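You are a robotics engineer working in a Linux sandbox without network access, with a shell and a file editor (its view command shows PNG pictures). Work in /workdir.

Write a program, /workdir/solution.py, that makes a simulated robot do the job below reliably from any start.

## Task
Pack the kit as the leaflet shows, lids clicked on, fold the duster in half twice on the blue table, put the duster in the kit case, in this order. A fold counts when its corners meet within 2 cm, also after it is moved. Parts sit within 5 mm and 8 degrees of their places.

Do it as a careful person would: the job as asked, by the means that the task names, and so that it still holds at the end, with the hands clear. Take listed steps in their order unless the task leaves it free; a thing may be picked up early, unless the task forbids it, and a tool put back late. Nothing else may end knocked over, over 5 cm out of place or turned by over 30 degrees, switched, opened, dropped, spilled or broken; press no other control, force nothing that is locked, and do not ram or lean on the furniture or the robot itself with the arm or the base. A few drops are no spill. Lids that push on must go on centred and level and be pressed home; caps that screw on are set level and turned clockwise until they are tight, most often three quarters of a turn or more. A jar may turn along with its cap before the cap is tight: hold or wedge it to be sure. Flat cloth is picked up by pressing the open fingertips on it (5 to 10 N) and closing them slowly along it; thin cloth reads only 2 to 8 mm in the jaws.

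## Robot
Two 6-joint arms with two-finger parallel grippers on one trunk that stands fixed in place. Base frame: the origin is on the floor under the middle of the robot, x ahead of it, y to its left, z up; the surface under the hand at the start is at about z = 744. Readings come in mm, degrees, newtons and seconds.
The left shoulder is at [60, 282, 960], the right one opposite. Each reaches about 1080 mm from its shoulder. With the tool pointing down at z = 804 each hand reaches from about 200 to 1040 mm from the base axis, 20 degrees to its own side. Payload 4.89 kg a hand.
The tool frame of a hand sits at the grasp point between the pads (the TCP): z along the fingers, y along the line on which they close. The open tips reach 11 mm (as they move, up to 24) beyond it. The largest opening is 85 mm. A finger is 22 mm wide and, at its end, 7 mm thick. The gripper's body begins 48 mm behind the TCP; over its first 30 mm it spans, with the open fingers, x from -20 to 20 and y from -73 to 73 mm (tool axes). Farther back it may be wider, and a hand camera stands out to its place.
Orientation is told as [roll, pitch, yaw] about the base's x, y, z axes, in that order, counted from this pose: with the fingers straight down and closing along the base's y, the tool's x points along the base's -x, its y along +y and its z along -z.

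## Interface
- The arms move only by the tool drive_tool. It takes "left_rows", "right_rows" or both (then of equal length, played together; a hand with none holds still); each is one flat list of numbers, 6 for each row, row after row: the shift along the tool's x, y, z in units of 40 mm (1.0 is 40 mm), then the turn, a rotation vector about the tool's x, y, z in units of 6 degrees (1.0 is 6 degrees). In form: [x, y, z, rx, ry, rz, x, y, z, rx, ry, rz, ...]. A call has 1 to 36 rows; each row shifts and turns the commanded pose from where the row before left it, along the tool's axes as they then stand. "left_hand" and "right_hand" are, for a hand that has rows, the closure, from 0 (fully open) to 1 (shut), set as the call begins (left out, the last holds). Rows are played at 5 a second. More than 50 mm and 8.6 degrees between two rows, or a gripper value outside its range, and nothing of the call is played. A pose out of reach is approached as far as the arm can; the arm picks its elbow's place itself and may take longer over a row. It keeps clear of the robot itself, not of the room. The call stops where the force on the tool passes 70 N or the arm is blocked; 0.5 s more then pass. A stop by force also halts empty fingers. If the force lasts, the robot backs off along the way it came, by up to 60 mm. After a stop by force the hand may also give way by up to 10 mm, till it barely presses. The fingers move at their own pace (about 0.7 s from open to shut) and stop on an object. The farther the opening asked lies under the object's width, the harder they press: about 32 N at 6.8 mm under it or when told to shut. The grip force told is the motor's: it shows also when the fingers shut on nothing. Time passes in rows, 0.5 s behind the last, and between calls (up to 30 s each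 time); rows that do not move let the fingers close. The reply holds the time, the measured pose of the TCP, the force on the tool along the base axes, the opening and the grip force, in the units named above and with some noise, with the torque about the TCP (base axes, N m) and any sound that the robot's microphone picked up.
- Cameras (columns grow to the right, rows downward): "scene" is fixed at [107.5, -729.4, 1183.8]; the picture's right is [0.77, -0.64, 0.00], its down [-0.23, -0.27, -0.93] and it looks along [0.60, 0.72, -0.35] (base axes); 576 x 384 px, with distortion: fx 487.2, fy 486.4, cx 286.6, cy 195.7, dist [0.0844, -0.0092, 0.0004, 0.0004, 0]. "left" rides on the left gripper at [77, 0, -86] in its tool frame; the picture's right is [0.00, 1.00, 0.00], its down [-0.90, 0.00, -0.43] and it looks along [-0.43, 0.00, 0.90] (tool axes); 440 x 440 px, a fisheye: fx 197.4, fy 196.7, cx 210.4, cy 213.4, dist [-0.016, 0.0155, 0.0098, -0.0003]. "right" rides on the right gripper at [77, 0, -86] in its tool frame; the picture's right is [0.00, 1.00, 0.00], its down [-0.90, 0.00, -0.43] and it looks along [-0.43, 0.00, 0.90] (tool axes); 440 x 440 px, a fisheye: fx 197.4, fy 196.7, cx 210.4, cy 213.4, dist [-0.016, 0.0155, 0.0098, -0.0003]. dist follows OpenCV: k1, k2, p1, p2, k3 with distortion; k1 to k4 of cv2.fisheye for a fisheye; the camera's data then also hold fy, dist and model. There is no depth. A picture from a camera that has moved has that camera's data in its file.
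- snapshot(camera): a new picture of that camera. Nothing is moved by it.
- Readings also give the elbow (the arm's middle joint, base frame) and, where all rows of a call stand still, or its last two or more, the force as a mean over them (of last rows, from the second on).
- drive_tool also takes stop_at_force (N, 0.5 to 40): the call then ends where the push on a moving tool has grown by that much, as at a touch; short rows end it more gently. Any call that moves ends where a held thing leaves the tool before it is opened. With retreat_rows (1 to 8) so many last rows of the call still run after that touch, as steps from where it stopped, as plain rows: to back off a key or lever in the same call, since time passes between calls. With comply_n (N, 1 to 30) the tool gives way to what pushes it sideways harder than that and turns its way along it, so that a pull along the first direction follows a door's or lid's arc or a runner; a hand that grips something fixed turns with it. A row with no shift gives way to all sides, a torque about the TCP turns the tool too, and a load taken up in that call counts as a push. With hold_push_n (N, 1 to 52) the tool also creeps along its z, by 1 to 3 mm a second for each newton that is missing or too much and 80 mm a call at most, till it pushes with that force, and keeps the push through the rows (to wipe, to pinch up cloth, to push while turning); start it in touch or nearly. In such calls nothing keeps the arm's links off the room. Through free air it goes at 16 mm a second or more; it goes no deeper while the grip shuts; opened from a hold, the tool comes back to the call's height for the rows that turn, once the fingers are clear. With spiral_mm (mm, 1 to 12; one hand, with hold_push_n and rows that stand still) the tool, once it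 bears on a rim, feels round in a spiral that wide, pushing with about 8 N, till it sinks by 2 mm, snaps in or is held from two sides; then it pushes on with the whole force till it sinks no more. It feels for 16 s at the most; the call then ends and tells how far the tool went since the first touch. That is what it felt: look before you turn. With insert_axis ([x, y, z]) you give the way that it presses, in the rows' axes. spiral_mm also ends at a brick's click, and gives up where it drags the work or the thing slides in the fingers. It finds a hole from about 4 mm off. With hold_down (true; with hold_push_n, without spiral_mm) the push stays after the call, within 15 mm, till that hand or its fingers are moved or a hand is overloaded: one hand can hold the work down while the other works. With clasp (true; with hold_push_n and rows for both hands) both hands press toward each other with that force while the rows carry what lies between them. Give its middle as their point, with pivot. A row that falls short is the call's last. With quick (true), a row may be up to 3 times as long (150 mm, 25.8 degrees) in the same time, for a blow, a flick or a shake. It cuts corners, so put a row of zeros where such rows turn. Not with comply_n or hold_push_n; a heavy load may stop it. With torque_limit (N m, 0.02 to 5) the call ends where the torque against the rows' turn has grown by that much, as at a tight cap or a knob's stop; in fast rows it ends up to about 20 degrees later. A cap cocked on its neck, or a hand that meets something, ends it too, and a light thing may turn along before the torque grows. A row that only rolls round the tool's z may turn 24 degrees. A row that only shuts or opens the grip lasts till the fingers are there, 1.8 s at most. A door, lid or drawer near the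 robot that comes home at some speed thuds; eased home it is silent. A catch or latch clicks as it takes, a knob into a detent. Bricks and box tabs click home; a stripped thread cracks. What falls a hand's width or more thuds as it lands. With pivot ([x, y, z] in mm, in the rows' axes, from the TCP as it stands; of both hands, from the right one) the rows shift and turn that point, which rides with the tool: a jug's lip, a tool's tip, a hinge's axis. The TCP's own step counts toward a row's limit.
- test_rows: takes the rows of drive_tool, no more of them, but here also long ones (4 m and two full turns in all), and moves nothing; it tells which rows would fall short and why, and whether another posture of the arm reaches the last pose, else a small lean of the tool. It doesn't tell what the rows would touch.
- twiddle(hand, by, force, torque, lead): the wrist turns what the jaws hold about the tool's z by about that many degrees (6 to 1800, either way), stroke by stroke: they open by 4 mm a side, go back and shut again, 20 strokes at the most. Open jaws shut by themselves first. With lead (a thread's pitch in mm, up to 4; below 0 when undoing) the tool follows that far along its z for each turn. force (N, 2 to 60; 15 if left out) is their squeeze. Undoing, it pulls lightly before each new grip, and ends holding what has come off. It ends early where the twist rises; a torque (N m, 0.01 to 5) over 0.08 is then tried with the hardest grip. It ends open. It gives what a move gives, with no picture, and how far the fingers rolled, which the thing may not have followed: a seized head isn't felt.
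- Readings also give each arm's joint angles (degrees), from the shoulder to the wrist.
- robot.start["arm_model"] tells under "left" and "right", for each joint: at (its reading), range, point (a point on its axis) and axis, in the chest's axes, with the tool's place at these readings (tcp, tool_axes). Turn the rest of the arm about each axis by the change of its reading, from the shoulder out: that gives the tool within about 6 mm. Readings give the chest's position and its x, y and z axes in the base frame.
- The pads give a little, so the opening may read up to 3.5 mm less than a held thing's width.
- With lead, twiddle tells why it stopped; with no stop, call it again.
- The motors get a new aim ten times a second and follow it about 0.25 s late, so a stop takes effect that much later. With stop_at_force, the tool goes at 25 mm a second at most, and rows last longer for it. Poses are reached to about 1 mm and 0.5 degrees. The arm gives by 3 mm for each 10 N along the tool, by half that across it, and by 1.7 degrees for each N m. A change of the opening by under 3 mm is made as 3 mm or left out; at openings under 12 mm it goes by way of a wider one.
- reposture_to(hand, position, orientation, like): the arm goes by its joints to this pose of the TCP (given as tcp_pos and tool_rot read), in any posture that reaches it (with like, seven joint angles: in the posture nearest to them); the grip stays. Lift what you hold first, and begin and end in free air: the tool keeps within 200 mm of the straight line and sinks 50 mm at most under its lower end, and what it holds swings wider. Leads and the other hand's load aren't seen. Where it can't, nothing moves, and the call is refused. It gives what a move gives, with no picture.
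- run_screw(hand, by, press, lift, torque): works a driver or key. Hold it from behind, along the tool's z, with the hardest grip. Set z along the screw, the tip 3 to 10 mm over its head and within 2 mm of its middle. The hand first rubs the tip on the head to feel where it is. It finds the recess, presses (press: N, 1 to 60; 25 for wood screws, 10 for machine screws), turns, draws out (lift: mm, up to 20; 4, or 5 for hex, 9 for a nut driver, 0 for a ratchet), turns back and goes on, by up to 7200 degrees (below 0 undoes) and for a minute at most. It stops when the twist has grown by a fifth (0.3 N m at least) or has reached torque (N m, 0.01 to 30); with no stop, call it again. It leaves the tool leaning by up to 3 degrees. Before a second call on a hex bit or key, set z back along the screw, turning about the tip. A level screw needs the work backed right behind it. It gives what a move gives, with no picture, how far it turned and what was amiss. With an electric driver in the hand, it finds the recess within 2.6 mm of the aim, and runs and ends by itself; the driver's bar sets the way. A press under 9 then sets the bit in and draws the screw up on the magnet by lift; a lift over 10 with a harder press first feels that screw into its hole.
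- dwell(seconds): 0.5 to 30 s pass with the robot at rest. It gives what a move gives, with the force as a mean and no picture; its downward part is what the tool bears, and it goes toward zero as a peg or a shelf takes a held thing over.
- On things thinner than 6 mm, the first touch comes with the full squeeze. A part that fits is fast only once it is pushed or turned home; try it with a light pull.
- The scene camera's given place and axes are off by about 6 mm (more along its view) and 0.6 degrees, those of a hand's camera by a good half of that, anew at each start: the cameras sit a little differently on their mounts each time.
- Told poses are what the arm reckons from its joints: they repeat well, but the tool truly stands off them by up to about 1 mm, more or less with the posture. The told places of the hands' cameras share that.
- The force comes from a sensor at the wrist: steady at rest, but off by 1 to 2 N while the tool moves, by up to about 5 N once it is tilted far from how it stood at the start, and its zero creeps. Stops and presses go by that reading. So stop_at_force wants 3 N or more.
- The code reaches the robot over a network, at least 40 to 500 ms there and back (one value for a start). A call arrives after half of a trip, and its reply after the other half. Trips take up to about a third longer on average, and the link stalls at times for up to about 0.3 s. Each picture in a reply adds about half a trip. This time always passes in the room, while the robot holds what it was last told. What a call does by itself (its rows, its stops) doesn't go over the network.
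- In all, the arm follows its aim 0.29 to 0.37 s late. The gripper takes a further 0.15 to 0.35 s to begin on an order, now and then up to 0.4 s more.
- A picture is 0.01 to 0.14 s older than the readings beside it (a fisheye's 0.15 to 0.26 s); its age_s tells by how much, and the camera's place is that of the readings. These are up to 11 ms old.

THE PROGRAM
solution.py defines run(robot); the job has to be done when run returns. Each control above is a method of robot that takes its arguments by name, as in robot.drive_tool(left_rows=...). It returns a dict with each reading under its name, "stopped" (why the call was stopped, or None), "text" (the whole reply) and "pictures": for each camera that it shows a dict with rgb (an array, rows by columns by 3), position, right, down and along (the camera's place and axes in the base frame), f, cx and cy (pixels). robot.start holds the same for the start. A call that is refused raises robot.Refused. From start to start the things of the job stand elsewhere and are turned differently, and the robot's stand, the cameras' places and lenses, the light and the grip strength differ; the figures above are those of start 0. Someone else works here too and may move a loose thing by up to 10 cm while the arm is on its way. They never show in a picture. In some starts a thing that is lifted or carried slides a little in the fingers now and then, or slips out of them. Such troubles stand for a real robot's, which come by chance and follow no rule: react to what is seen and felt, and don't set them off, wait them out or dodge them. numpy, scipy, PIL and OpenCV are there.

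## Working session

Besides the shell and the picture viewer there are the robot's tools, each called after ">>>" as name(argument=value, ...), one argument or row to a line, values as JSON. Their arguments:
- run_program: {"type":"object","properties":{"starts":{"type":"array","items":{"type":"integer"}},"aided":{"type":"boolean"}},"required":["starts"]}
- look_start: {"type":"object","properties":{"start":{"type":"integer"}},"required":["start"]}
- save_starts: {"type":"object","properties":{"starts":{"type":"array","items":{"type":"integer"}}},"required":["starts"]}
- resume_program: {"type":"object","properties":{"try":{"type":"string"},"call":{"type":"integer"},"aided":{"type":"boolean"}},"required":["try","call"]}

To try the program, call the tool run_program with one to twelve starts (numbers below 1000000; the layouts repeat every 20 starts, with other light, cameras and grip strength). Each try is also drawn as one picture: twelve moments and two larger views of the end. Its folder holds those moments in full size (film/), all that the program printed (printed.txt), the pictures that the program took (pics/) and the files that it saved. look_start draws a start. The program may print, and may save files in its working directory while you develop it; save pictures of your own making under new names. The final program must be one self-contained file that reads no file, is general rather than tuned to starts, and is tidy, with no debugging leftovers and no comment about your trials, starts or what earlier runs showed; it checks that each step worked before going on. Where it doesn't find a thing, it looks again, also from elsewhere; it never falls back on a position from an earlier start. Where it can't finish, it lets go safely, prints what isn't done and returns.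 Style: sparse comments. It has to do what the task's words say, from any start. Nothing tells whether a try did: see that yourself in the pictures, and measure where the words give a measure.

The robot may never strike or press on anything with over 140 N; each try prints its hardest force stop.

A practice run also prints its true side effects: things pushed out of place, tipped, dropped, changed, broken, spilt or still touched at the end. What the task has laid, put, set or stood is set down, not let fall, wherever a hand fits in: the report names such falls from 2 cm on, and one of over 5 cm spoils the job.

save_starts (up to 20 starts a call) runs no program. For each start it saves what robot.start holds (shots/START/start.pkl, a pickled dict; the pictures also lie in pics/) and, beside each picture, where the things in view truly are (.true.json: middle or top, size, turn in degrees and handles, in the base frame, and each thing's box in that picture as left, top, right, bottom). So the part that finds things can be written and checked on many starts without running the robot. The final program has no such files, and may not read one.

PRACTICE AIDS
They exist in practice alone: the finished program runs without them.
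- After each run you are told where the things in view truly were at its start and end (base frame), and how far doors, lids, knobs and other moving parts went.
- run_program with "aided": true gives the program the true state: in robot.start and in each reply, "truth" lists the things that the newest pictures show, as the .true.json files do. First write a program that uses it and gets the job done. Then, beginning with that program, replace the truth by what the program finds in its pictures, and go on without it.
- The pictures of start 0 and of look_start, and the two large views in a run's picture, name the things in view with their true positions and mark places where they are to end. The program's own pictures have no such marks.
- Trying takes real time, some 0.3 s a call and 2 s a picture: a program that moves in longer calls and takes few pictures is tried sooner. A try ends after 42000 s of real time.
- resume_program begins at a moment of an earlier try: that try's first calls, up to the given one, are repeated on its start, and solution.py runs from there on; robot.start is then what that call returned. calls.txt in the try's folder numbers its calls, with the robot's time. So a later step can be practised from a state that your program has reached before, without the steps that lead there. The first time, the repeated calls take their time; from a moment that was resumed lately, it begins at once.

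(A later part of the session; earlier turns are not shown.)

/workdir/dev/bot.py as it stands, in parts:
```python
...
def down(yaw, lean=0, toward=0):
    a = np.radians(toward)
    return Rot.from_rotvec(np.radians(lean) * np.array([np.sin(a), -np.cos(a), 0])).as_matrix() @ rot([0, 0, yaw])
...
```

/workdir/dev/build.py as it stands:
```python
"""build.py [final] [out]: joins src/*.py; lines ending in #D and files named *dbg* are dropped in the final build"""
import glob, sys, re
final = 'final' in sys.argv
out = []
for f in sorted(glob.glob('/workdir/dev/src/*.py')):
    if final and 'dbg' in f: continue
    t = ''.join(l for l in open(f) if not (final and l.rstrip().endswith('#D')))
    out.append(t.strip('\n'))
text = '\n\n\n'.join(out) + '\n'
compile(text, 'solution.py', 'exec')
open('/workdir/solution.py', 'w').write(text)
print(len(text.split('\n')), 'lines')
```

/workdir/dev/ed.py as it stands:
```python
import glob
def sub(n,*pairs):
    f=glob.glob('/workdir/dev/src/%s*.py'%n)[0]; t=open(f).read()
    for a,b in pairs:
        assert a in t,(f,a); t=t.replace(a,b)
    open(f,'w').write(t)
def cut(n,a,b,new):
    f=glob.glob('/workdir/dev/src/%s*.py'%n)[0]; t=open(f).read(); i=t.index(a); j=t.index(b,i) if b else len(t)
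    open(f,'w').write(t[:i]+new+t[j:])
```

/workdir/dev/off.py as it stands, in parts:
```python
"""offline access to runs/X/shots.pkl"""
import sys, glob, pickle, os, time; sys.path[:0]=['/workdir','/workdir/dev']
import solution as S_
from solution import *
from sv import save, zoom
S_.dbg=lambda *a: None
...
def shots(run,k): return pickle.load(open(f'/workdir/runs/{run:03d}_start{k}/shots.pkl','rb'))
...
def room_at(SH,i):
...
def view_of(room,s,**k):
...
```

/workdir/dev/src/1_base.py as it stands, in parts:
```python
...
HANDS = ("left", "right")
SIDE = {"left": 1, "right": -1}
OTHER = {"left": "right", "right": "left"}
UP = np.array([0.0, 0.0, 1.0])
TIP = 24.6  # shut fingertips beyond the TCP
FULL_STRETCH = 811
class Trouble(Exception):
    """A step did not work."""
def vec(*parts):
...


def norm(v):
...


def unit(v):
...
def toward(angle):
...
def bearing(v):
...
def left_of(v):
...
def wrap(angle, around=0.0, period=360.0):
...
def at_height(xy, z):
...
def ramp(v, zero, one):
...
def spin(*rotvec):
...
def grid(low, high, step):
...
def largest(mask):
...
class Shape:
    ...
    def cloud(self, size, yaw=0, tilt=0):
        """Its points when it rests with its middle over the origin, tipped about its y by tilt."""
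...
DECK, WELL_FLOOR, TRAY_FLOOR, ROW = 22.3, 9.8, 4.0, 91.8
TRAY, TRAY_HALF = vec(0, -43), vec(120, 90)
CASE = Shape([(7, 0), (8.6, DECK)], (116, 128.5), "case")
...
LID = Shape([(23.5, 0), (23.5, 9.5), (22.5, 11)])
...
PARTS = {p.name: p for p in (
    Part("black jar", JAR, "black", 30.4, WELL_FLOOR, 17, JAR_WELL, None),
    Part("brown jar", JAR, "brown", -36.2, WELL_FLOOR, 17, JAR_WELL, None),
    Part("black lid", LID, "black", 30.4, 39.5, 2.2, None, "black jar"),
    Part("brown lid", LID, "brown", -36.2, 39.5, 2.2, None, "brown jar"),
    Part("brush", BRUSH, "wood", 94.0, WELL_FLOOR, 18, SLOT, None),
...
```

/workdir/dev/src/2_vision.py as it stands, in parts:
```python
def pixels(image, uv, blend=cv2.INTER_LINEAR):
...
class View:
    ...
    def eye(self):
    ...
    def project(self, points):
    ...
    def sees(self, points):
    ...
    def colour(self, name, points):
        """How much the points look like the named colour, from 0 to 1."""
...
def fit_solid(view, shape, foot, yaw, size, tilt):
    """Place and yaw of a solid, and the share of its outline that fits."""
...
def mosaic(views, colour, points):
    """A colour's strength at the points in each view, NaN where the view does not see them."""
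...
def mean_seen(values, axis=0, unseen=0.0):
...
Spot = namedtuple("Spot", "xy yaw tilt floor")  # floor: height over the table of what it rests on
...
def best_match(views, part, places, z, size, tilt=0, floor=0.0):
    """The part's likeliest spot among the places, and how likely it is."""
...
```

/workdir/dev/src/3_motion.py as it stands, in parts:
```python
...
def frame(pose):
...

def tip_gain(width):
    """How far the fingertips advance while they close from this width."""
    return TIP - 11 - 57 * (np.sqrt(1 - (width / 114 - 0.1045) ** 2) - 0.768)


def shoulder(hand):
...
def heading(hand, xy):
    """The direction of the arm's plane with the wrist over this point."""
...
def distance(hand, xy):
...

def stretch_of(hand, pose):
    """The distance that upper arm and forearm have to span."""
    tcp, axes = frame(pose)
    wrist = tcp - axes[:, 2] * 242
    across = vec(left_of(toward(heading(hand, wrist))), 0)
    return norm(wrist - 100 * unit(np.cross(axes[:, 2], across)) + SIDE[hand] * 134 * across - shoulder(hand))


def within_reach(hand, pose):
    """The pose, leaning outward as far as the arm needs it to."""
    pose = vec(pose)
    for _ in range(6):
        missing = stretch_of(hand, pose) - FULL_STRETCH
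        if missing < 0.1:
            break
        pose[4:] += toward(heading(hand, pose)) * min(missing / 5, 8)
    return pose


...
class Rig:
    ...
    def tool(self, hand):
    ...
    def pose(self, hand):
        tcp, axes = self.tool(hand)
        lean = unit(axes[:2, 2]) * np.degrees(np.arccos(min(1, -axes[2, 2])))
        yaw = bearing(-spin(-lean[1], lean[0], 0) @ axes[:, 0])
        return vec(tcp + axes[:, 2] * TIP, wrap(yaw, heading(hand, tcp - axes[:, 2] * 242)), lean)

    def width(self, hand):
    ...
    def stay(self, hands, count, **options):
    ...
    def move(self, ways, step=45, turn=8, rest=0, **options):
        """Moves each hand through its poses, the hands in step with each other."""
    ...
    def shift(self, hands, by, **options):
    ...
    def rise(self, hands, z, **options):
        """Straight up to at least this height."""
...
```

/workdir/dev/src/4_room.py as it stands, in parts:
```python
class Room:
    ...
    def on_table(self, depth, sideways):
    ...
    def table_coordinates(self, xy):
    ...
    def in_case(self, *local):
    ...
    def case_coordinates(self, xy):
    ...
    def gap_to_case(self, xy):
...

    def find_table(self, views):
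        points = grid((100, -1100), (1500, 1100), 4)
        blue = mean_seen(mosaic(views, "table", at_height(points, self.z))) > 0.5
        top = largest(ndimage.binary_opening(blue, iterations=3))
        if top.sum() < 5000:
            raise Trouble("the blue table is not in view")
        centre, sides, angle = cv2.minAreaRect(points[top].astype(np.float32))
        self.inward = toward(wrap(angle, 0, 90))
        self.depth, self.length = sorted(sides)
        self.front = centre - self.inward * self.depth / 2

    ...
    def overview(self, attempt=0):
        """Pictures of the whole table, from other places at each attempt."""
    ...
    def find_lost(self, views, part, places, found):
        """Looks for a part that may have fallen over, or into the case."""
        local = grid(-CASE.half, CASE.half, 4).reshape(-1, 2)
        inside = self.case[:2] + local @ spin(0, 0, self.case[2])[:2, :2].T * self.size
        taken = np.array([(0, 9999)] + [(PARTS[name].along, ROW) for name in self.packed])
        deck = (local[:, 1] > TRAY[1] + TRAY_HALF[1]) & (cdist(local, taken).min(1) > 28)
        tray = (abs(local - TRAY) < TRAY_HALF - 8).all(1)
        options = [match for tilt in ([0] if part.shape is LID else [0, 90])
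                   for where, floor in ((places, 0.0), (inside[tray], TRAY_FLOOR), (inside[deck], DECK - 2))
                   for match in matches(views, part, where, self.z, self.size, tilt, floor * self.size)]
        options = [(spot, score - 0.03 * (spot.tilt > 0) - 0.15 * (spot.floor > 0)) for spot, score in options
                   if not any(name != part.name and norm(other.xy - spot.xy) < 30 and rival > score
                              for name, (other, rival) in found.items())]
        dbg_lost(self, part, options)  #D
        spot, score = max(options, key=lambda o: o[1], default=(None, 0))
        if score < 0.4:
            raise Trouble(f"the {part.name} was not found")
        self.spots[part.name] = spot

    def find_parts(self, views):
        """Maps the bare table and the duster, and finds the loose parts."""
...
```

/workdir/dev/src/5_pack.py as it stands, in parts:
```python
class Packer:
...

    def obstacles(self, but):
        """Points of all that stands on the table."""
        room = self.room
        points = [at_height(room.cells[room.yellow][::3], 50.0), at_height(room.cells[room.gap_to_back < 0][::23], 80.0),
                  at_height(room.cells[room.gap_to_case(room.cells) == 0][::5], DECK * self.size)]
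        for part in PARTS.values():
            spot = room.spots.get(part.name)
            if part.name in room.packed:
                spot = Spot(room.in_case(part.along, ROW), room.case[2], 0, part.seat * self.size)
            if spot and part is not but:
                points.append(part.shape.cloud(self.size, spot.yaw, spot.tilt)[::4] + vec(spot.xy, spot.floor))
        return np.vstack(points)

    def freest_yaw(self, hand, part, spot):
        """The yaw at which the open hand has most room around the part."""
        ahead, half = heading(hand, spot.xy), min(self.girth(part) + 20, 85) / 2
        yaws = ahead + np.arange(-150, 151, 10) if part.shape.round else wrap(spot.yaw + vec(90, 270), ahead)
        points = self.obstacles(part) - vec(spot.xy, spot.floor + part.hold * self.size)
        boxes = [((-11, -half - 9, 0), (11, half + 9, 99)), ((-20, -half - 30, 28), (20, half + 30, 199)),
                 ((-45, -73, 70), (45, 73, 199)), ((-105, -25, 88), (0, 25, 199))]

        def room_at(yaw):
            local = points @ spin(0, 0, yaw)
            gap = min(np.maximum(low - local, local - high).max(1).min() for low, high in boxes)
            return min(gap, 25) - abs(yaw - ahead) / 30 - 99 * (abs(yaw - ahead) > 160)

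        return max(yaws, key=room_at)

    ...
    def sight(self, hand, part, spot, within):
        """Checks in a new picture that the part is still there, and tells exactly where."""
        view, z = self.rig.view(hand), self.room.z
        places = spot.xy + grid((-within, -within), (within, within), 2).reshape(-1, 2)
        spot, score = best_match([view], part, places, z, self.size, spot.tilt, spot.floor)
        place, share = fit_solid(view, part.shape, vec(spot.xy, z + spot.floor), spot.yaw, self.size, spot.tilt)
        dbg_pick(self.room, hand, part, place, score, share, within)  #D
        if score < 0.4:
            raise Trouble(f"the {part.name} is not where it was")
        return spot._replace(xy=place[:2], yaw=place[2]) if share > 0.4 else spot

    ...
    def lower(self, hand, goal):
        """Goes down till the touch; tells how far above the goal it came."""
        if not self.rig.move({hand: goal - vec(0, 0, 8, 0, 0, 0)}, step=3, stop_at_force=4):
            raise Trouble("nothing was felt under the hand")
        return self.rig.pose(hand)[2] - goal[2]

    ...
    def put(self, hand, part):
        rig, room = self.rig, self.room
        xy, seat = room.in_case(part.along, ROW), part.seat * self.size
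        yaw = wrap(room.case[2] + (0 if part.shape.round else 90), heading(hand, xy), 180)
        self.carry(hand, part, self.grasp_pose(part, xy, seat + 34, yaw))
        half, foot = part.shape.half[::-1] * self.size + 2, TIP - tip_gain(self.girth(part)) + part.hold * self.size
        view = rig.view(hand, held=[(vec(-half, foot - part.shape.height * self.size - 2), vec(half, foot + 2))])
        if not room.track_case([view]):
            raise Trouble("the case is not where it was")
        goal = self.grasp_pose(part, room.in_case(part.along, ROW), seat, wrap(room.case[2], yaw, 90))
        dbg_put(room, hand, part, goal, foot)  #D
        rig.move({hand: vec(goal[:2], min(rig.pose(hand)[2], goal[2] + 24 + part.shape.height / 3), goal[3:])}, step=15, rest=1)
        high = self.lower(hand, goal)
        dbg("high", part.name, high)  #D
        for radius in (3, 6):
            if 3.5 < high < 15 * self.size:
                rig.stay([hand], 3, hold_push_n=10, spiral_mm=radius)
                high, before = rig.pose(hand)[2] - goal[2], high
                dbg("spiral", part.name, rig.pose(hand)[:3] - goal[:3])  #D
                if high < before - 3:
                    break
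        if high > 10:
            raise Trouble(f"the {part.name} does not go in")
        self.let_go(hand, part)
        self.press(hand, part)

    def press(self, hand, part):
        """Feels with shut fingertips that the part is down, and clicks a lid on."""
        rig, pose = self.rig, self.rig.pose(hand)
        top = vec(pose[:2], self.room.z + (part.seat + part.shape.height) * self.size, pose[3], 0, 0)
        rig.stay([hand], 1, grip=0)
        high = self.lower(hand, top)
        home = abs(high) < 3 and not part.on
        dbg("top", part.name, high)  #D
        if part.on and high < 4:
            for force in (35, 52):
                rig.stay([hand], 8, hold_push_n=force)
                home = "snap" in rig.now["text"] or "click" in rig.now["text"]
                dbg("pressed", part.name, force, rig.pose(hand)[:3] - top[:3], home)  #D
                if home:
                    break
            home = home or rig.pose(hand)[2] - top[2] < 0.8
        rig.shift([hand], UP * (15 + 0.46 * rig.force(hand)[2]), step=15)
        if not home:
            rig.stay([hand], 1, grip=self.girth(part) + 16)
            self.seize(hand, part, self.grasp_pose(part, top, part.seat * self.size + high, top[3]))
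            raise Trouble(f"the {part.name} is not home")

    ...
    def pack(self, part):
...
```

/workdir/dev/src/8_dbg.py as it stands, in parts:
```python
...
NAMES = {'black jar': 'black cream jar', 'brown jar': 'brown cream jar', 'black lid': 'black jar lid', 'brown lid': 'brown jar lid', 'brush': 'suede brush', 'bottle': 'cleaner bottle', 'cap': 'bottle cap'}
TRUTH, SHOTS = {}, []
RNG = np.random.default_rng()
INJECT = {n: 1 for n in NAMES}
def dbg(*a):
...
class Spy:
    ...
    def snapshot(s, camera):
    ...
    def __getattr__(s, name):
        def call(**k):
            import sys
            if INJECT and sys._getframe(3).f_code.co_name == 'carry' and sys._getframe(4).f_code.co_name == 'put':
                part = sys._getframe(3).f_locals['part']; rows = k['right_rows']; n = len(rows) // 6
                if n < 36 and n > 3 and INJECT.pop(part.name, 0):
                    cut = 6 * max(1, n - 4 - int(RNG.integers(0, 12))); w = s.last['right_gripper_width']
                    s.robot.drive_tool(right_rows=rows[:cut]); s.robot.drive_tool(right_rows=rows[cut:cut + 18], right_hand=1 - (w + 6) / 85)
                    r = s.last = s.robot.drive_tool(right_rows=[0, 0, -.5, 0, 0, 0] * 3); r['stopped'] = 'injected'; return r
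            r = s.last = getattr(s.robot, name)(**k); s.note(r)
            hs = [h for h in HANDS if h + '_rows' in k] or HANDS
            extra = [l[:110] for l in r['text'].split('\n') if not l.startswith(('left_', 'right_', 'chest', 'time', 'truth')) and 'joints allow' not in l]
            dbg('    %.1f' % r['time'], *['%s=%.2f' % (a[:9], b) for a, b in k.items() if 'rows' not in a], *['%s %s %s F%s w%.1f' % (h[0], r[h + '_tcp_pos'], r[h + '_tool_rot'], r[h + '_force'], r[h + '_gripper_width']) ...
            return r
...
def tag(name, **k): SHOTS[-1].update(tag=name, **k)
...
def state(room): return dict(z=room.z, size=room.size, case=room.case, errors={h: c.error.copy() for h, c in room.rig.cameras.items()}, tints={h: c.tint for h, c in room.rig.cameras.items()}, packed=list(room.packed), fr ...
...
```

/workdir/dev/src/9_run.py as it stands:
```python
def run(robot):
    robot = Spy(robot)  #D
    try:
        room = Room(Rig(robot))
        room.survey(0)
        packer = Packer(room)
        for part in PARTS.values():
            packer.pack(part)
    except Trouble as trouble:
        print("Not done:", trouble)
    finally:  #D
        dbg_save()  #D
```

```bash
cd /workdir/dev && python3 - <<'E'
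from ed import *
sub(8,("INJECT = {n: 1 for n in NAMES}","INJECT = {}"),
 ("right_rows=[0, 0, -.5, 0, 0, 0] * 3)","right_rows=[0, 0, -.5, 0, 0, 0] * 3, right_hand=1 - (w - 9) / 85)"))
sub(5,("""        if not self.rig.move({hand: goal - vec(0, 0, 8, 0, 0, 0)}, step=3, stop_at_force=4):
            raise Trouble("nothing was felt under the hand")
""","""        self.rig.move({hand: goal - vec(0, 0, 8, 0, 0, 0)}, step=3, stop_at_force=4)
"""),
("if part.on and high < 4:","if part.on and abs(high) < 4:"),
("        if high > 10:\n","        if not -6 < high < 10:\n"),
("self.obstacles(part)","self.room.obstacles(part)"),
("""        spot, score = best_match([view], part, places, z, self.size, spot.tilt, spot.floor)
        place, share = fit_solid(view, part.shape, vec(spot.xy, z + spot.floor), spot.yaw, self.size, spot.tilt)
""","""        options = []
        for tilt in part.tilts:
            match, score = best_match([view], part, places, z, self.size, tilt, spot.floor)
            place, share = fit_solid(view, part.shape, vec(match.xy, z + spot.floor), match.yaw, self.size, tilt)
            options.append((match, place, score, share))
            if share > 0.6:
                break
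        spot, place, score, share = max(options, key=lambda o: o[2] + o[3] - o[0].tilt / 450)
"""))
cut(5,"    def obstacles(self, but):","    def freest_yaw","")
sub(5,("for tilt in part.tilts:","for tilt in (0,) if part.shape is LID else (0, 90):"))
sub(4,("    def find_table(self, views):","""    def obstacles(self, but=None):
        \"\"\"Points of all that stands on the table, with their heights over it.\"\"\"
        points = [at_height(self.cells[self.yellow][::3], 50.0), at_height(self.cells[self.gap_to_back < 0][::23], 80.0),
                  at_height(self.cells[self.gap_to_case(self.cells) == 0][::5], DECK * self.size)]
        for part in PARTS.values():
            spot = self.spots.get(part.name)
            if part.name in self.packed:
                spot = Spot(self.in_case(part.along, ROW), self.case[2], 0, part.seat * self.size)
            if spot and part is not but:
                points.append(part.shape.cloud(self.size, spot.yaw, spot.tilt)[::4] + vec(spot.xy, spot.floor))
        return np.vstack(points)

    def find_table(self, views):"""),
("""        options = [(spot, score - 0.03 * (spot.tilt > 0) - 0.15 * (spot.floor > 0)) for spot, score in options
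                   if not any(name != part.name and norm(other.xy - spot.xy) < 30 and rival > score
                              for name, (other, rival) in found.items())]
""","""        options = [(spot, score) for spot, score in options if score > 0.36 and not any(
            name != part.name and norm(other.xy - spot.xy) < 30 and rival > score for name, (other, rival) in found.items())]
"""),
("""        spot, score = max(options, key=lambda o: o[1], default=(None, 0))
        if score < 0.4:
            raise Trouble(f"the {part.name} was not found")
        self.spots[part.name] = spot
""","""        if not options:
            raise Trouble(f"the {part.name} was not found")
        self.spots[part.name] = max(options, key=lambda o: o[1] - min(o[0].floor / 20, 0.4))[0]
"""))
sub(3,("""        tcp, axes = self.tool(hand)
        lean = unit(axes[:2, 2]) * np.degrees(np.arccos(min(1, -axes[2, 2])))
        yaw = bearing(-spin(-lean[1], lean[0], 0) @ axes[:, 0])
        return vec(tcp + axes[:, 2] * TIP, wrap(yaw, heading(hand, tcp - axes[:, 2] * 242)), lean)
""","""        tcp, axes = self.tool(hand)
        return pose_of(tcp + axes[:, 2] * TIP, axes, heading(hand, tcp - axes[:, 2] * 242))
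"""),
("def tip_gain(width):",'''def pose_of(tip, axes, near_yaw):
    lean = unit(axes[:2, 2]) * np.degrees(np.arccos(min(1, -axes[2, 2])))
    return vec(tip, wrap(bearing(-spin(-lean[1], lean[0], 0) @ axes[:, 0]), near_yaw), lean)


def tip_gain(width):'''))
cut(3,"def stretch_of(hand, pose):","def within_reach",'''def wrist_joints(hand, tcp, axes):
    """The wrist's two joints and the forearm's end."""
    wrist = tcp - axes[:, 2] * 242
    across = vec(left_of(toward(heading(hand, wrist))), 0)
    inner = wrist - 100 * unit(np.cross(axes[:, 2], across))
    return wrist, inner, inner + SIDE[hand] * 134 * across


def stretch_of(hand, pose):
    """The distance that upper arm and forearm have to span."""
    return norm(wrist_joints(hand, *frame(pose))[2] - shoulder(hand))


def arm_balls(hand, pose):
    """Hand, camera and forearm as balls: x, y, z and radius."""
    tcp, axes = frame(pose)
    joints = wrist_joints(hand, tcp, axes)
    span = joints[2] - shoulder(hand)
    elbow = joints[2] - span / 2 + UP * np.sqrt(max(408 ** 2 - span @ span / 4, 0))
    hand_balls = np.array([(0, 12, 8, 14), (0, -12, 8, 14), (0, 28, -38, 22), (0, -28, -38, 22), (0, 35, -78, 32),
                           (0, -35, -78, 32), (80, 0, -92, 28), (0, 0, -130, 42), (0, 0, -185, 45)])
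    return np.vstack([np.c_[tcp + hand_balls[:, :3] @ axes.T, hand_balls[:, 3]], at_height(np.array(joints), 60),
                      at_height(np.linspace(joints[2], elbow, 7), 50)])


def gap_between_arms(poses):
    a, b = (arm_balls(hand, within_reach(hand, pose)) for hand, pose in poses.items())
    return (cdist(a[:, :3], b[:, :3]) - a[:, 3:] - b[:, 3]).min()


''')
E
cat > src/6_cloth.py <<'E'
Sheet = namedtuple("Sheet", "outline middle area")  # the outline runs anticlockwise, a point every 2 mm


def sheet_from(contour):
    closed = np.vstack([contour, contour[:1]])
    arc = vec(0, np.cumsum(norm(np.diff(closed, axis=0))))
    outline = np.stack([np.interp(np.arange(0, arc[-1], 2), arc, column) for column in closed.T], 1)
    moments, area = cv2.moments(outline.astype(np.float32)), cv2.contourArea(outline.astype(np.float32), True)
    return Sheet(outline[::1 if area > 0 else -1], vec(moments["m10"], moments["m01"]) / moments["m00"], abs(area))


def corner_angles(outline, reach):
    ahead, behind = (np.roll(outline, k * reach // 2, 0) - outline for k in (-1, 1))
    return (bearing(behind) - bearing(ahead)) % 360


def squareness(outline):
    """How much each point of an outline looks like one of the cloth's own corners, from 0 to 1."""
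    return np.mean([ramp(abs(corner_angles(outline, reach) - 90 - 120 / reach), 12 + 240 / reach, 4)
                    for reach in (12, 20, 32, 50, 80)], 0)


def straight_sides(outline):
    """Stretches of an outline that may be edges of the cloth: (merit, first, last), the best one first."""
    count, corners, sides = len(outline), squareness(outline), []
    peaks = (corners == ndimage.maximum_filter1d(corners, 15, mode="wrap")) & (corners > 0.1)
    ends = np.flatnonzero(peaks | (np.arange(count) % 6 == 0))
    for first, last in itertools.permutations(ends, 2):
        chord, steps = outline[last] - outline[first], (last - first) % count
        if 135 < norm(chord) < 330 and steps < 0.7 * norm(chord):
            inset = (outline[(first + np.arange(steps)) % count] - outline[first]) @ left_of(unit(chord))
            merit = corners[first] + corners[last] + norm(chord) / 200 - abs(inset).mean() / 12 + inset.min() / 25
            sides.append((merit, first, last))
    return sorted(sides, reverse=True)


def four_sides(outline):
    """Lines through an outline's four sides: the corners where they meet and the share of each that is there."""
    box = cv2.boxPoints(cv2.minAreaRect(outline.astype(np.float32))).astype(float)
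    box = box[np.argsort(bearing(box - box.mean(0)))]
    normals, offsets, shares = [], [], []
    for a, b in zip(box, np.roll(box, -1, 0)):
        along, inset = (outline - a) @ unit(b - a), (outline - a) @ left_of(unit(b - a))
        near = (inset < 35) & (along > 10) & (along < norm(b - a) - 10)
        terms = np.stack([1 - along / norm(b - a), along / norm(b - a)], 1)[near]
        lines = grid((-6, -6), (24, 24), 1).reshape(-1, 2)
        line = lines[np.exp(-((lines @ terms.T - inset[near]) / 3) ** 2).sum(1).argmax()]
        on = abs(terms @ line - inset[near]) < 4
        line = np.linalg.lstsq(terms[on], inset[near][on])[0]
        a, b = np.array([a, b]) + line[:, None] * left_of(unit(b - a))
        normals.append(left_of(unit(b - a)))
        offsets.append(normals[-1] @ a)
        shares.append(2 * on.sum() / (norm(b - a) - 20))
    corners = [np.linalg.solve([normals[i - 1], normals[i]], [offsets[i - 1], offsets[i]]) for i in range(4)]
    return np.array(corners), vec(shares)


def side_lengths(corners):
    return norm(np.roll(corners, -1, 0) - corners)


def level_reach(hand, pose):
    """The pose, pitched as far as the arm needs it to while both fingertips stay level; None if too far."""
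    for pitch in sorted(range(-28, 29, 4), key=abs):
        pitched = pose + vec(0, 0, 0, 0, pitch * toward(pose[3]))
        if norm(pitched[4:]) < 31 and stretch_of(hand, pitched) < FULL_STRETCH - 2:
            return pitched if abs(pose[3] - heading(hand, pose)) < 160 else None
    return None


class Folder:
    """Spreads the duster, folds it and lays it in the case."""

    def __init__(self, room):
        self.room, self.rig = room, room.rig
        self.middle = room.cells[room.yellow].mean(0) if room.yellow.any() else room.on_table(300, 0)
        room.yellow[:] = False
        self.things = room.obstacles() + UP * room.z
        self.across = bearing(left_of(room.inward))
        self.held_line, self.length = None, None
        case = room.table_coordinates(self.things[room.gap_to_case(self.things) == 0])
        self.lane = max(case[:, 1].max() + 205, room.table_coordinates(vec(room.front[0] + 200, 0))[1])

    def place(self, depth, sideways=0.0):
        return self.room.on_table(depth, self.lane + sideways)

    def holds(self, hand):
        return 0.6 < self.rig.width(hand) < 16

    def gap_to_things(self, hand, pose):
        balls = arm_balls(hand, pose)
        return (cdist(balls[:, :3], self.things).min(1) - balls[:, 3]).min()

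    def aside(self, hand, xy):
        """A waiting pose that leaves the other hand room to work here."""
        y = SIDE[hand] * np.clip(SIDE[hand] * xy[1] + 440, 100, 800)
        return vec(max(xy[0] - 130, 380), y, self.room.z + 220, 0, 0, 0)

    def trace_cloth(self, view):
        room = self.room
        points = at_height(grid(self.middle - 285, self.middle + 285, 1.5), room.z + 2)
        inside = room.gap_to_case(points) == 0
        points[..., 2] += inside * (TRAY_FLOOR + 3)
        row = (room.gap_to_case(points) < 15) & (abs(room.case_coordinates(points)[..., 1] / room.size - ROW) < 45)
        seen = view.sees(points)
        free = seen & (room.table_coordinates(points)[..., 0] > 2) & ~(row & (view.colour("brown", points) > 0.3))
        yellow = largest(ndimage.binary_opening((view.colour("yellow", points) > 0.35) & free, iterations=2))
        if yellow.sum() < 2000:
            return None, False
        blue, around = pixels(cv2.GaussianBlur(view.blue, (0, 0), 0.6), view.project(points)), ndimage.binary_dilation(yellow, iterations=7)
        cloth = largest((blue < (np.median(blue[yellow]) + np.median(blue[around & ~yellow])) / 2) & around & free)
        border = max(cv2.findContours(cloth.astype(np.uint8), cv2.RETR_EXTERNAL, cv2.CHAIN_APPROX_NONE)[0], key=len)[:, 0]
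        contour = ndimage.gaussian_filter1d(points[border[:, 1], border[:, 0], :2], 0.9, axis=0, mode="wrap")
        return sheet_from(contour), not (cloth & ~ndimage.binary_erosion(seen, iterations=2)).any()

    def look(self, height=220):
        """The duster's outline from above."""
        room, sheet = self.room, None
        for turn in (0, 0, 60, -60):
            hand = room.packer if distance(room.packer, self.middle) < 1010 else OTHER[room.packer]
            yaw = bearing(room.inward) + turn
            self.rig.move({hand: vec(self.middle + 95 * toward(yaw), room.z + height, yaw, 0, 0),
                           OTHER[hand]: self.aside(OTHER[hand], self.middle)}, grip=85, rest=1)
            view = self.rig.view(hand)
            sheet, whole = self.trace_cloth(view)
            dbg_sheet(self, view, sheet, whole)  #D
            if sheet:
                self.middle, height = sheet.middle, height + 30
            else:
                yellow = largest(mean_seen(mosaic(room.overview(turn // 50), "yellow", at_height(room.cells, room.z))) > 0.4)
                self.middle = room.cells[yellow].mean(0) if yellow.any() else self.middle
            if whole:
                break
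        if not sheet:
            raise Trouble("the duster is not in view")
        return sheet

    def moved(self, poses, xy, height, turn=0.0, tilt=0.0, wider=0.0):
        """The poses of the hands, moved as one; tilt points the fingers away from the robot."""
        middle = np.mean([p[:2] for p in poses.values()], 0)
        swing = spin(-tilt * left_of(self.room.inward), 0) @ spin(0, 0, turn)
        arms = {hand: spin(0, 0, turn)[:2, :2] @ (p[:2] - middle) for hand, p in poses.items()}
        return {hand: pose_of(vec(xy + arms[hand] + unit(arms[hand]) * wider / 2, self.room.z + height),
                              swing @ frame(p)[1], p[3] + turn) for hand, p in poses.items()}

    def go(self, stations, **options):
        return self.rig.move({hand: [s[hand] for s in stations] for hand in stations[0]}, **options)

    def carry(self, stations, **options):
        touched = self.go(stations, **options)
        if not all(self.holds(hand) for hand in stations[0]):
            raise Trouble("the duster slipped from the fingers")
        return touched

    def skew(self, poses):
        """The turn that brings the two hands side by side."""
        return wrap(self.across - bearing(poses["left"][:2] - poses["right"][:2]))

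    def approach(self, poses):
        middle, turn = (poses["left"][:2] + poses["right"][:2]) / 2, self.skew(poses)
        wider = max(330 - 2 * norm(poses["left"][:2] - middle), 0)
        return [self.moved(poses, middle, 60 + 110 * t, turn * t, wider=wider * t) for t in (1, 0.67, 0.33, 0)]

    def two_hand_grip(self, a, b):
        """Poses for a pinch at both points, closing across the line between them; None if there are none."""
        best, most = None, 0
        least = max(np.degrees(np.arcsin((215 - norm(a - b)) / 534)), 0)
        for (left, right), more, flip in itertools.product(((a, b), (b, a)), (0, 6, 12), (0, 180)):
            line = wrap(bearing(left - right), self.across)
            if abs(line - self.across) > 115:
                continue
            splay = (least + more) * toward(line)
            poses = {"left": level_reach("left", vec(left, self.room.z, line - 180, -splay)),
                     "right": level_reach("right", vec(right, self.room.z, line - flip, splay))}
            if any(p is None for p in poses.values()):
                continue
            for p in poses.values():
                p[:2] += 0.3 * p[4:]
            gap = min(gap_between_arms(poses), *[self.gap_to_things(hand, p) for hand, p in poses.items()])
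            merit = min(gap, 35) + 30 - more - flip / 60 - abs(line - self.across) / 10
            if gap > 10 and merit > most and min(map(gap_between_arms, self.approach(poses))) > 5:
                best, most = poses, merit
        return best

    def pinch(self, poses, width, force=7):
        """Presses the open fingertips on the cloth and closes them along it."""
        rig, hands = self.rig, list(poses)
        rig.move({hand: p + vec(0, 0, 14 - tip_gain(width) + 0.3 * norm(p[4:]), 0, 0, 0) for hand, p in poses.items()},
                 step=25, rest=1)
        rig.stay(hands, 5, hold_push_n=force)
        rig.stay(hands, 5, grip=0, hold_push_n=force)
        rig.shift(hands, UP * 14, step=7)
        dbg("WIDTH", [rig.width(hand) for hand in hands], [rig.pose(hand) - poses[hand] for hand in hands])  #D
        if not all(self.holds(hand) for hand in hands):
            raise Trouble("the fingers missed the duster")
        return {hand: rig.pose(hand) for hand in hands}

    def release(self, hands, width=30):
        rig = self.rig
        rig.stay(hands, 3, grip=width)
        backs = {hand: rig.pose(hand) - vec(rig.tool(hand)[1][:, 2] * 40, 0, 0, 0) for hand in hands}
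        rig.move(backs, step=10)
        rig.rise(hands, self.room.z + 150)

    def draw_out(self, sheet):
        """Hangs the duster from its likeliest corner and lays it out before the robot."""
        room, options = self.room, []
        corners = squareness(sheet.outline) + ramp(corner_angles(sheet.outline, 20), 170, 90) / 3
        for i in np.flatnonzero(corners == ndimage.maximum_filter1d(corners, 15, mode="wrap")):
            tip = sheet.outline[i]
            inward = unit(np.take(sheet.outline, range(i - 15, i + 16), 0, mode="wrap").mean(0) - tip)
            for hand, askew in itertools.product(HANDS, (0, 30, -30)):
                yaw = wrap(bearing(inward) + 90 + askew, heading(hand, tip), 180)
                floor = np.interp(room.gap_to_case(tip + 18 * inward), (0, 20), (DECK * room.size, 0))
                pose = level_reach(hand, vec(tip + 20 * inward, room.z + floor, yaw, 0, 0))
                if pose is not None and room.table_coordinates(pose)[0] > 15:
                    options.append((corners[i] + (tip - sheet.middle)[1] / 500 - abs(askew) / 200 - norm(pose[4:]) / 150
                                    - distance(hand, tip) / 5000 + min(self.gap_to_things(hand, pose), 10) / 10, hand, pose))
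        if not options:
            raise Trouble("the duster is out of reach")
        _, hand, pose = max(options, key=lambda o: o[0])
        dbg_plan("draw", {hand: pose})  #D
        self.rig.move({hand: pose + vec(0, 0, 130, 0, 0, 0), OTHER[hand]: self.aside(OTHER[hand], min(
            pose[:2], self.place(170, -SIDE[hand] * 170), key=lambda p: p[1] * SIDE[hand]))}, grip=38)
        self.pinch({hand: pose}, 38)
        yaw, side = bearing(room.inward), SIDE[hand]
        way = [vec(pose[:2], 200, pose[3:]), vec(self.place(170, -170 * side), 430, yaw, 0, 0)]
        self.carry([{hand: p + vec(0, 0, room.z, 0, 0, 0)} for p in way], step=30, rest=6)
        way = [vec(self.place(170, -170 * side), 400), vec(self.place(170, 170 * side), 60), vec(self.place(170, 215 * side), 8)]
        self.carry([{hand: vec(p + UP * room.z, yaw, 0, 0)} for p in way], step=22)
        self.release([hand])
        self.middle, self.held_line = self.place(170, 30 * side), None

    def spread(self, sheet):
        """Takes the likeliest edge in both hands, pulls it taut and lays the duster down behind it."""
        room, outline, tried = self.room, sheet.outline, []
        for merit, first, last in straight_sides(outline):
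            ends = outline[[first, last]]
            inward = left_of(unit(ends[1] - ends[0]))
            if len(tried) > 5:
                break
            if room.table_coordinates(ends)[:, 0].min() < 6 or any(norm(ends - t).max() < 40 for t in tried):
                continue
            if self.held_line is not None and cdist(ends, self.held_line).min(1).max() < 45:
                continue
            tried.append(ends)
            poses = self.two_hand_grip(*(np.take(outline, [first + 8, last - 8], 0, mode="wrap") + 17 * inward))
            dbg("side", merit, ends, poses is not None)  #D
            if poses:
                dbg_plan("spread", poses)  #D
                self.go(self.approach(poses), grip=36)
                self.lay_out(self.pinch(poses, 36), toward(bearing(inward) + self.skew(poses)) @ room.inward > 0)
                return
        self.draw_out(sheet)

    def lay_out(self, poses, toward_robot):
        middle, turn = (poses["left"][:2] + poses["right"][:2]) / 2, self.skew(poses)
        self.carry([self.moved(poses, middle + (self.place(190) - middle) * t, 80 + 260 * t ** 0.5, turn * t)
                    for t in np.linspace(0, 1, 6)], step=30)
        poses = {hand: vec(self.rig.pose(hand)[:3], wrap(self.across, poses[hand][3] + turn, 180),
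                           -SIDE[hand] * 8 * toward(self.across)) for hand in HANDS}
        slack = 420 - norm(poses["left"][:2] - poses["right"][:2])
        self.carry([self.moved(poses, self.place(190), 340, wider=slack)], step=4, stop_at_force=4)
        poses = {hand: vec(self.rig.pose(hand)[:3], poses[hand][3:]) for hand in HANDS}
        dbg_hang(self, "span", norm(poses["left"][:2] - poses["right"][:2]))  #D
        start, end = (380, 45) if toward_robot else (20, 355)
        self.carry([self.moved(poses, self.place(start), 350, wider=-10)], step=30, rest=6)
        self.carry([self.moved(poses, self.place(start + (end - start) * t), height, wider=-10)
                    for t, height in ((0, 300), (0.2, 250), (0.85, 45), (0.96, 22), (1, 7))], step=18)
        self.release(HANDS)
        self.held_line = np.linspace(self.place(end, -170), self.place(end, 170), 30)
        self.middle = self.place(200)

    def fold(self, corners, second):
        """Pinches the middle line so that the halves hang together, and lays them down."""
        room = self.room
        mids, lengths = (corners + np.roll(corners, -1, 0)) / 2, side_lengths(corners)
        i = lengths[:2].argmax() if second else abs((mids[:2] - mids[2:]) @ room.inward).argmin()
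        along = unit(mids[i + 2] - mids[i])
        poses = self.two_hand_grip(mids[i] + 14 * along, mids[i + 2] - 14 * along)
        if not poses:
            raise Trouble("the middle of the duster is out of reach")
        dbg_plan("fold", poses)  #D
        self.go(self.approach(poses), grip=50)
        poses, middle = self.pinch(poses, 50), corners.mean(0)
        hang, turn = self.length / 2 - 25, self.skew(poses)
        self.carry([self.moved(poses, middle, hang + 40)], step=20)
        dbg_hang(self, "hang", hang)  #D
        self.carry([self.moved(poses, middle + (self.place(330) - middle) * t, hang + 40, turn * t, 20 * t)
                    for t in np.linspace(0.125, 1, 8)], step=25, rest=5)
        dbg_hang(self, "hang", hang)  #D
        self.carry([self.moved(poses, self.place(depth), height, turn, tilt) for depth, height, tilt in (
            (328, hang + 12, 20), (220, hang - 25, 35), (130, 40, 45), (95, 20, 45), (75, 17, 45))], step=12)
        dbg_hang(self, "laid", hang)  #D
        self.release(HANDS, 20)
        self.middle, self.held_line = self.place(125), np.linspace(self.place(55, -170), self.place(55, 170), 30)

    def stow(self, corners):
        """Takes the folded duster by its last fold and draws it over the rim into the tray."""
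        room, rig, hand = self.room, self.rig, self.room.packer
        mids = (corners + np.roll(corners, -1, 0)) / 2
        i = (mids @ room.inward).argmin()
        inward, tray, options = left_of(unit(corners[(i + 1) % 4] - corners[i])), room.in_case(TRAY), []
        for side, way in itertools.product((90, -90), (0, 180)):
            yaw = wrap(bearing(inward) + side, heading(hand, mids[i]))
            back = toward(room.case[2] + way)
            end = vec(tray - back * (self.length / 4 - 18), room.z + 22, wrap(bearing(back) + side, heading(hand, tray)), 40 * back)
            strain = max(abs(end[3] - heading(hand, tray)), abs(yaw - heading(hand, mids[i])), 130)
            options.append((min(self.gap_to_things(hand, end + vec(0, 0, 60, 0, 0, 0)), 25) - strain
                            - abs(stretch_of(hand, end) - 550) / 20 - distance(hand, tray + 150 * back) / 100, yaw, back, end))
        _, yaw, back, end = max(options, key=lambda o: o[0])
        pose = vec(mids[i] + 16 * inward, room.z, yaw, 20 * inward)
        dbg_plan("stow", {hand: pose})  #D
        rig.move({hand: pose + vec(0, 0, 70, 0, 0, 0)}, grip=38)
        pose = self.pinch({hand: pose}, 38, 5)[hand]
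        hang, rim = self.length / 2 - 15, tray + back * CASE.half[0] * room.size
        start = vec(rim + 30 * back, room.z + hang + 14, end[3], 10 * back)
        over = cdist(np.linspace(pose[:2], start[:2], 30), self.things[:, :2]).min(0) < 110
        top = max(self.things[over, 2], default=room.z) + hang + 25
        self.carry([{hand: vec(p[:2], top, p[3], 0, 0)} for p in (pose + vec(60 * inward, 0, 0, 0, 0), start)] + [{hand: start}],
                   step=20, turn=6, rest=4)
        dbg_hang(self, "hang", hang)  #D
        arc = [vec(rim - back * (hang - 18) * np.sin(a), room.z + DECK * room.size + (hang - 18) * np.cos(a), end[3],
                   back * min(10 + 30 * a, 40)) for a in np.radians([0, 20, 40, 60, 80])]
        self.carry([{hand: p} for p in arc + [end + vec(15 * back, 8, 0, 0, 0), end]], step=12)
        dbg_hang(self, "laid", hang)  #D
        self.release([hand], 20)
        self.middle, self.held_line = tray, None

    def shape(self, sheet, folds):
        """The duster's corners if it has the shape that so many folds give, else None."""
        corners, shares = four_sides(sheet.outline)
        lengths = side_lengths(corners)
        gaps = cdist(corners, sheet.outline).min(1)
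        dbg("SHAPE", folds, lengths, shares, gaps, sheet.area / cv2.contourArea(corners.astype(np.float32)))  #D
        if folds == 0:
            diagonals = norm(corners[:2] - corners[2:])
            fits = lengths.min() > 235 and np.ptp(lengths) < 14 and np.ptp(diagonals) < 20 and shares.min() > 0.6
        else:
            wanted = self.length * vec(1, 1, 3 - folds, 3 - folds) / 2
            fits = abs(np.sort(lengths) - wanted).max() < 22 and shares.min() > 0.5
        return corners if fits else None

    def put_down(self):
        """Lowers whatever the hands hold onto the table and lets go."""
        hands = [hand for hand in HANDS if self.holds(hand)]
        if hands and max(self.rig.pose(hand)[2] for hand in hands) > self.room.z + 40:
            if len(hands) == 1:
                self.rig.rise([OTHER[hands[0]]], self.room.z + 200)
                self.rig.move({OTHER[hands[0]]: self.aside(OTHER[hands[0]], self.rig.pose(hands[0]))})
            poses = {hand: self.rig.pose(hand) for hand in hands}
            self.go([self.moved(poses, self.place(200), height) for height in (400, 25)], step=30)
            self.middle = self.place(200)
        self.release(HANDS)

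    def finish(self):
        folds, steps = 0, 0
        for _ in range(12):
            try:
                sheet = self.look(220 - 50 * min(folds, 1))
                corners = self.shape(sheet, min(folds, 2))
                if folds == 3:
                    return
                if corners is None:
                    folds = 0
                    self.spread(sheet) if steps % 5 else self.draw_out(sheet)
                    steps += 1
                    continue
                if folds == 0:
                    self.length = side_lengths(corners).mean()
                self.fold(corners, folds == 1) if folds < 2 else self.stow(corners)
                folds += 1
            except Trouble as trouble:
                dbg("TROUBLE", "duster", trouble)  #D
                self.put_down()
        raise Trouble("the duster is not folded and in the case")
E
cat >> src/8_dbg.py <<'E'
TOPS = []
def true_corners(room):
    if 'duster' not in TRUTH: return None
    C = np.array(TRUTH['duster']['own_corners']); return np.c_[room.table_coordinates(C), C[:, 2] - room.z]
def spreads(C): D = cdist(C, C); return ' '.join('%d%d:%d' % (i, j, D[i, j]) for i in range(4) for j in range(i))
def dbg_sheet(f, view, sheet, whole):
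    room = f.room; tag('sheet', room=state(room), middle=f.middle, held_line=f.held_line, lane=f.lane)
    c = sheet.middle if sheet else f.middle; G = grid(c - 230, c + 230, 1)[::-1, ::-1]
    im = np.clip(pixels(view.rgb, view.project(at_height(G, room.z + 2))) * 1.2, 0, 255).astype(np.uint8).copy()
    px = lambda q: (int(round(c[1] + 230 - q[1])), int(round(c[0] + 230 - q[0])))
    for q in (sheet.outline[::3] if sheet else []): cv2.circle(im, px(q), 0, (0, 0, 0), -1)
    if TRUTH:
        for i, q in enumerate(TRUTH['duster']['own_corners']): cv2.circle(im, px(q), 4, (255, 0, 0), 1); cv2.putText(im, str(i), (px(q)[0] + 6, px(q)[1]), 0, .6, (255, 0, 0), 2)
        C = true_corners(room); dbg('SHEET', len(TOPS), whole, int(sheet.area) if sheet else 0, C.round().astype(int).tolist(), spreads(C), TRUTH['duster']['lies_open'])
    TOPS.append((im, px)); cv2.imwrite('top%02d.png' % (len(TOPS) - 1), im[..., ::-1])
def dbg_plan(name, poses):
    im, px = TOPS[-1]; dbg('PLAN', name, *poses.values(), gap_between_arms(poses) if len(poses) > 1 else '')
    for h, p in poses.items(): e = left_of(toward(p[3])) * 18; cv2.line(im, px(p[:2] - e), px(p[:2] + e), (0, 0, 255) if h == 'left' else (255, 0, 255), 3)
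    cv2.putText(im, name, (5, 450), 0, .9, (255, 255, 255), 2); cv2.imwrite('top%02d.png' % (len(TOPS) - 1), im[..., ::-1])
def dbg_hang(f, name, value):
    if not TRUTH: return dbg('HANG', name, value)
    f.rig.robot.snapshot(camera='right'); tag('hang'); C = true_corners(f.room)
    dbg('HANG', name, value, 'tip', f.rig.pose('right')[2] - f.room.z, C.round().astype(int).tolist(), spreads(C))
E
python3 - <<'E'
from ed import *
sub(9,("            packer.pack(part)\n","            packer.pack(part)\n        Folder(room).finish()\n"))
E
python3 build.py
cat > t8.py <<'E'
from off import *
S_.dbg_parts=lambda *a:None
for run,k in ((24,32),(25,44),(25,41),(25,40),(24,38)):
    SH=shots(run,k); room=room_at(SH,12); room.spots={}; room.packed=[]
    room.find_parts([view_of(room,s) for s in SH[2:8]]); room.packed=list(PARTS)
    f=Folder(room); t=time.time()
    vs=[view_of(room,s) for s in SH[2:8] if s['hand']=='left']; v=min(vs,key=lambda v:norm(v.eye[:2]-f.middle))
    t=time.time(); sheet,whole=f.trace_cloth(v); print(k,'lane',f.lane,f.place(0),'area',sheet.area,whole,time.time()-t)
    t=time.time(); print(straight_sides(sheet.outline)[:2],four_sides(sheet.outline)[1],time.time()-t)
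    for a,b in (((45,130),(45,-130)),((355,130),(355,-130)),((60,130),(330,130)),((60,-130),(330,-130)),((70,0),(187,0)),((100,0),(100,-120)),((250,0),(250,-120)),((250,200),(250,60))):
        t=time.time(); p=f.two_hand_grip(f.place(*a),f.place(*b)); print('  ',a,b,p and (p['left'][[0,1,3,4,5]].round(),p['right'][[0,1,3,4,5]].round(),round(gap_between_arms(p))),round(time.time()-t,2))
E
python3 t8.py
```

```text
1393 lines
32 lane 172.7310791015625 [485.97 271.26] area 20065.903564396314 True 0.11536383628845215
[(np.float64(-0.5096577264220341), np.int64(336), np.int64(78)), (np.float64(-0.5145356663657167), np.int64(342), np.int64(84))] [0.39 0.51 0.56 0.6 ] 0.026775121688842773
   (45, 130) (45, -130) (array([517., 405., -84.,   0.,  -0.]), array([544., 147.,  96.,  -0.,   0.]), 140) 0.01
   (355, 130) (355, -130) None 0.01
   (60, 130) (330, 130) None 0.01
   (60, -130) (330, -130) (array([563., 149.,   6.,  12.,   1.]), array([833., 177., 186.,  16.,   2.]), 54) 0.02
   (70, 0) (187, 0) None 0.01
   (100, 0) (100, -120) (array([586., 279., -84.,   1., -10.]), array([598., 165.,  96.,  -1.,  10.]), 85) 0.01
   (250, 0) (250, -120) (array([735., 294., -84.,   1., -10.]), array([747., 181.,  96.,  -1.,  10.]), 85) 0.01
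   (250, 200) (250, 60) None 0.01
44 lane 216.3165283203125 [534.89 137.93] area 22289.55841257167 True 0.11716318130493164
[(np.float64(0.07673448289579654), np.int64(336), np.int64(77)), (np.float64(-0.009359035698003226), np.int64(336), np.int64(78))] [0.43 0.75 0.56 0.72] 0.024428129196166992
   (45, 130) (45, -130) (array([565., 272., -83.,   0.,  -0.]), array([594.,  14.,  97.,  -0.,   0.]), 140) 0.01
   (355, 130) (355, -130) None 0.01
   (60, 130) (330, 130) None 0.01
   (60, -130) (330, -130) (array([ 878.,   46., -173.,   -0.,   -0.]), array([609.,  16.,   7.,   0.,   0.]), 62) 0.02
   (70, 0) (187, 0) (array([611., 147.,   7.,  22.,   3.]), array([719., 159., 187.,  -7.,  -1.]), 40) 0.01
   (100, 0) (100, -120) (array([635., 146., -83.,   1., -10.]), array([648.,  33.,  97.,  -1.,  10.]), 85) 0.01
   (250, 0) (250, -120) (array([784., 163., -83.,   1., -10.]), array([797.,  50.,  97.,  -1.,  10.]), 85) 0.01
   (250, 200) (250, 60) (array([761., 363., -83.,   1.,  -8.]), array([776., 232.,  97.,  -2.,  20.]), 112) 0.01
41 lane -13.969726562499972 [233.08  77.85] area 22759.875633894 True 0.11522126197814941
[(np.float64(0.8856048610456265), np.int64(0), np.int64(74)), (np.float64(0.7826419334479566), np.int64(74), np.int64(150))] [0.98 0.56 0.25 0.8 ] 0.02359771728515625
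   (45, 130) (45, -130) (array([285., 205., -93.,  -0.,  -0.]), array([271., -54.,  87.,   0.,   0.]), 140) 0.01
   (355, 130) (355, -130) (array([594., 189., -93.,  -0.,  -0.]), array([581., -71.,  87.,   0.,   0.]), 140) 0.01
   (60, 130) (330, 130) (array([300., 204.,  -3.,   0.,  -0.]), array([570., 190., 177.,  -0.,   0.]), 89) 0.01
   (60, -130) (330, -130) (array([286., -55.,  -3.,   0.,  -0.]), array([556., -70., 177.,  -0.,   0.]), 65) 0.01
   (70, 0) (187, 0) (array([306.,  74.,  -3.,  11.,  -1.]), array([417.,  68., 177., -11.,   1.]), 29) 0.01
   (100, 0) (100, -120) (array([333.,  69., -93.,  -1., -10.]), array([327., -44.,  87.,   1.,  10.]), 85) 0.01
   (250, 0) (250, -120) (array([482.,  60., -93.,  -1., -16.]), array([477., -50., -93.,   1.,  16.]), 40) 0.01
   (250, 200) (250, 60) (array([493., 262., -93.,  -0.,  -8.]), array([486., 127.,  87.,   0.,   8.]), 90) 0.01
40 lane 143.77825927734375 [412.39 118.53] area 23183.143257957418 True 0.12111663818359375
[(np.float64(0.7063471419094424), np.int64(360), np.int64(91)), (np.float64(0.702567185383444), np.int64(360), np.int64(90))] [0.55 0.52 0.19 0.55] 0.02531290054321289
   (45, 130) (45, -130) (array([449., 251., -86.,   0.,  -0.]), array([465.,  -8.,  94.,  -0.,   0.]), 140) 0.01
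   (355, 130) (355, -130) (array([759., 270., -86.,   0.,  -0.]), array([775.,  10.,  94.,  -0.,   0.]), 140) 0.01
   (60, 130) (330, 130) (array([466., 252.,   4.,   6.,   0.]), array([738., 269., 184.,  14.,   1.]), 49) 0.02
   (60, -130) (330, -130) (array([ 750.,    9., -176.,   -0.,   -0.]), array([480.,  -8.,   4.,   0.,   0.]), 64) 0.01
   (70, 0) (187, 0) (array([487., 123.,   4.,  17.,   1.]), array([594., 130., 184., -17.,  -1.]), 63) 0.01
   (100, 0) (100, -120) (array([512., 122., -86.,   1., -10.]), array([519.,   8.,  94.,  -1.,  10.]), 85) 0.01
   (250, 0) (250, -120) (array([662., 129., -86.,   1., -16.]), array([669.,  19., -86.,  -1.,  16.]), 40) 0.01
   (250, 200) (250, 60) (array([650., 331., -86.,   0.,  -8.]), array([658., 196.,  94.,  -0.,   8.]), 90) 0.01
38 lane 199.46807861328125 [511.77 222.39] area 23066.296269331593 True 0.11863422393798828
[(np.float64(1.0443260303786628), np.int64(80), np.int64(156)), (np.float64(1.0364190087398069), np.int64(80), np.int64(162))] [1.01 0.57 0.27 0.44] 0.028499603271484375
   (45, 130) (45, -130) (array([550., 354., -87.,   0.,  -0.]), array([563.,  95.,  93.,  -0.,   0.]), 140) 0.01
   (355, 130) (355, -130) (array([860., 369., -87.,   0.,  -0.]), array([872., 118., -87.,  -1.,  28.]), 166) 0.02
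   (60, 130) (330, 130) None 0.01
   (60, -130) (330, -130) (array([578.,  95.,   3.,   0.,   0.]), array([850., 109., 183.,   8.,   0.]), 31) 0.01
   (70, 0) (187, 0) (array([588., 226.,   3.,  23.,   1.]), array([699., 231., 183.,   1.,   0.]), 18) 0.01
   (100, 0) (100, -120) (array([612., 224., -87.,   0., -10.]), array([617., 110.,  93.,  -0.,  10.]), 85) 0.01
   (250, 0) (250, -120) (array([762., 231., -87.,   0., -10.]), array([767., 118.,  93.,  -0.,  10.]), 85) 0.01
   (250, 200) (250, 60) (array([752., 430., -87.,   1., -14.]), array([758., 303.,  93.,  -1.,  30.]), 111) 0.01
```

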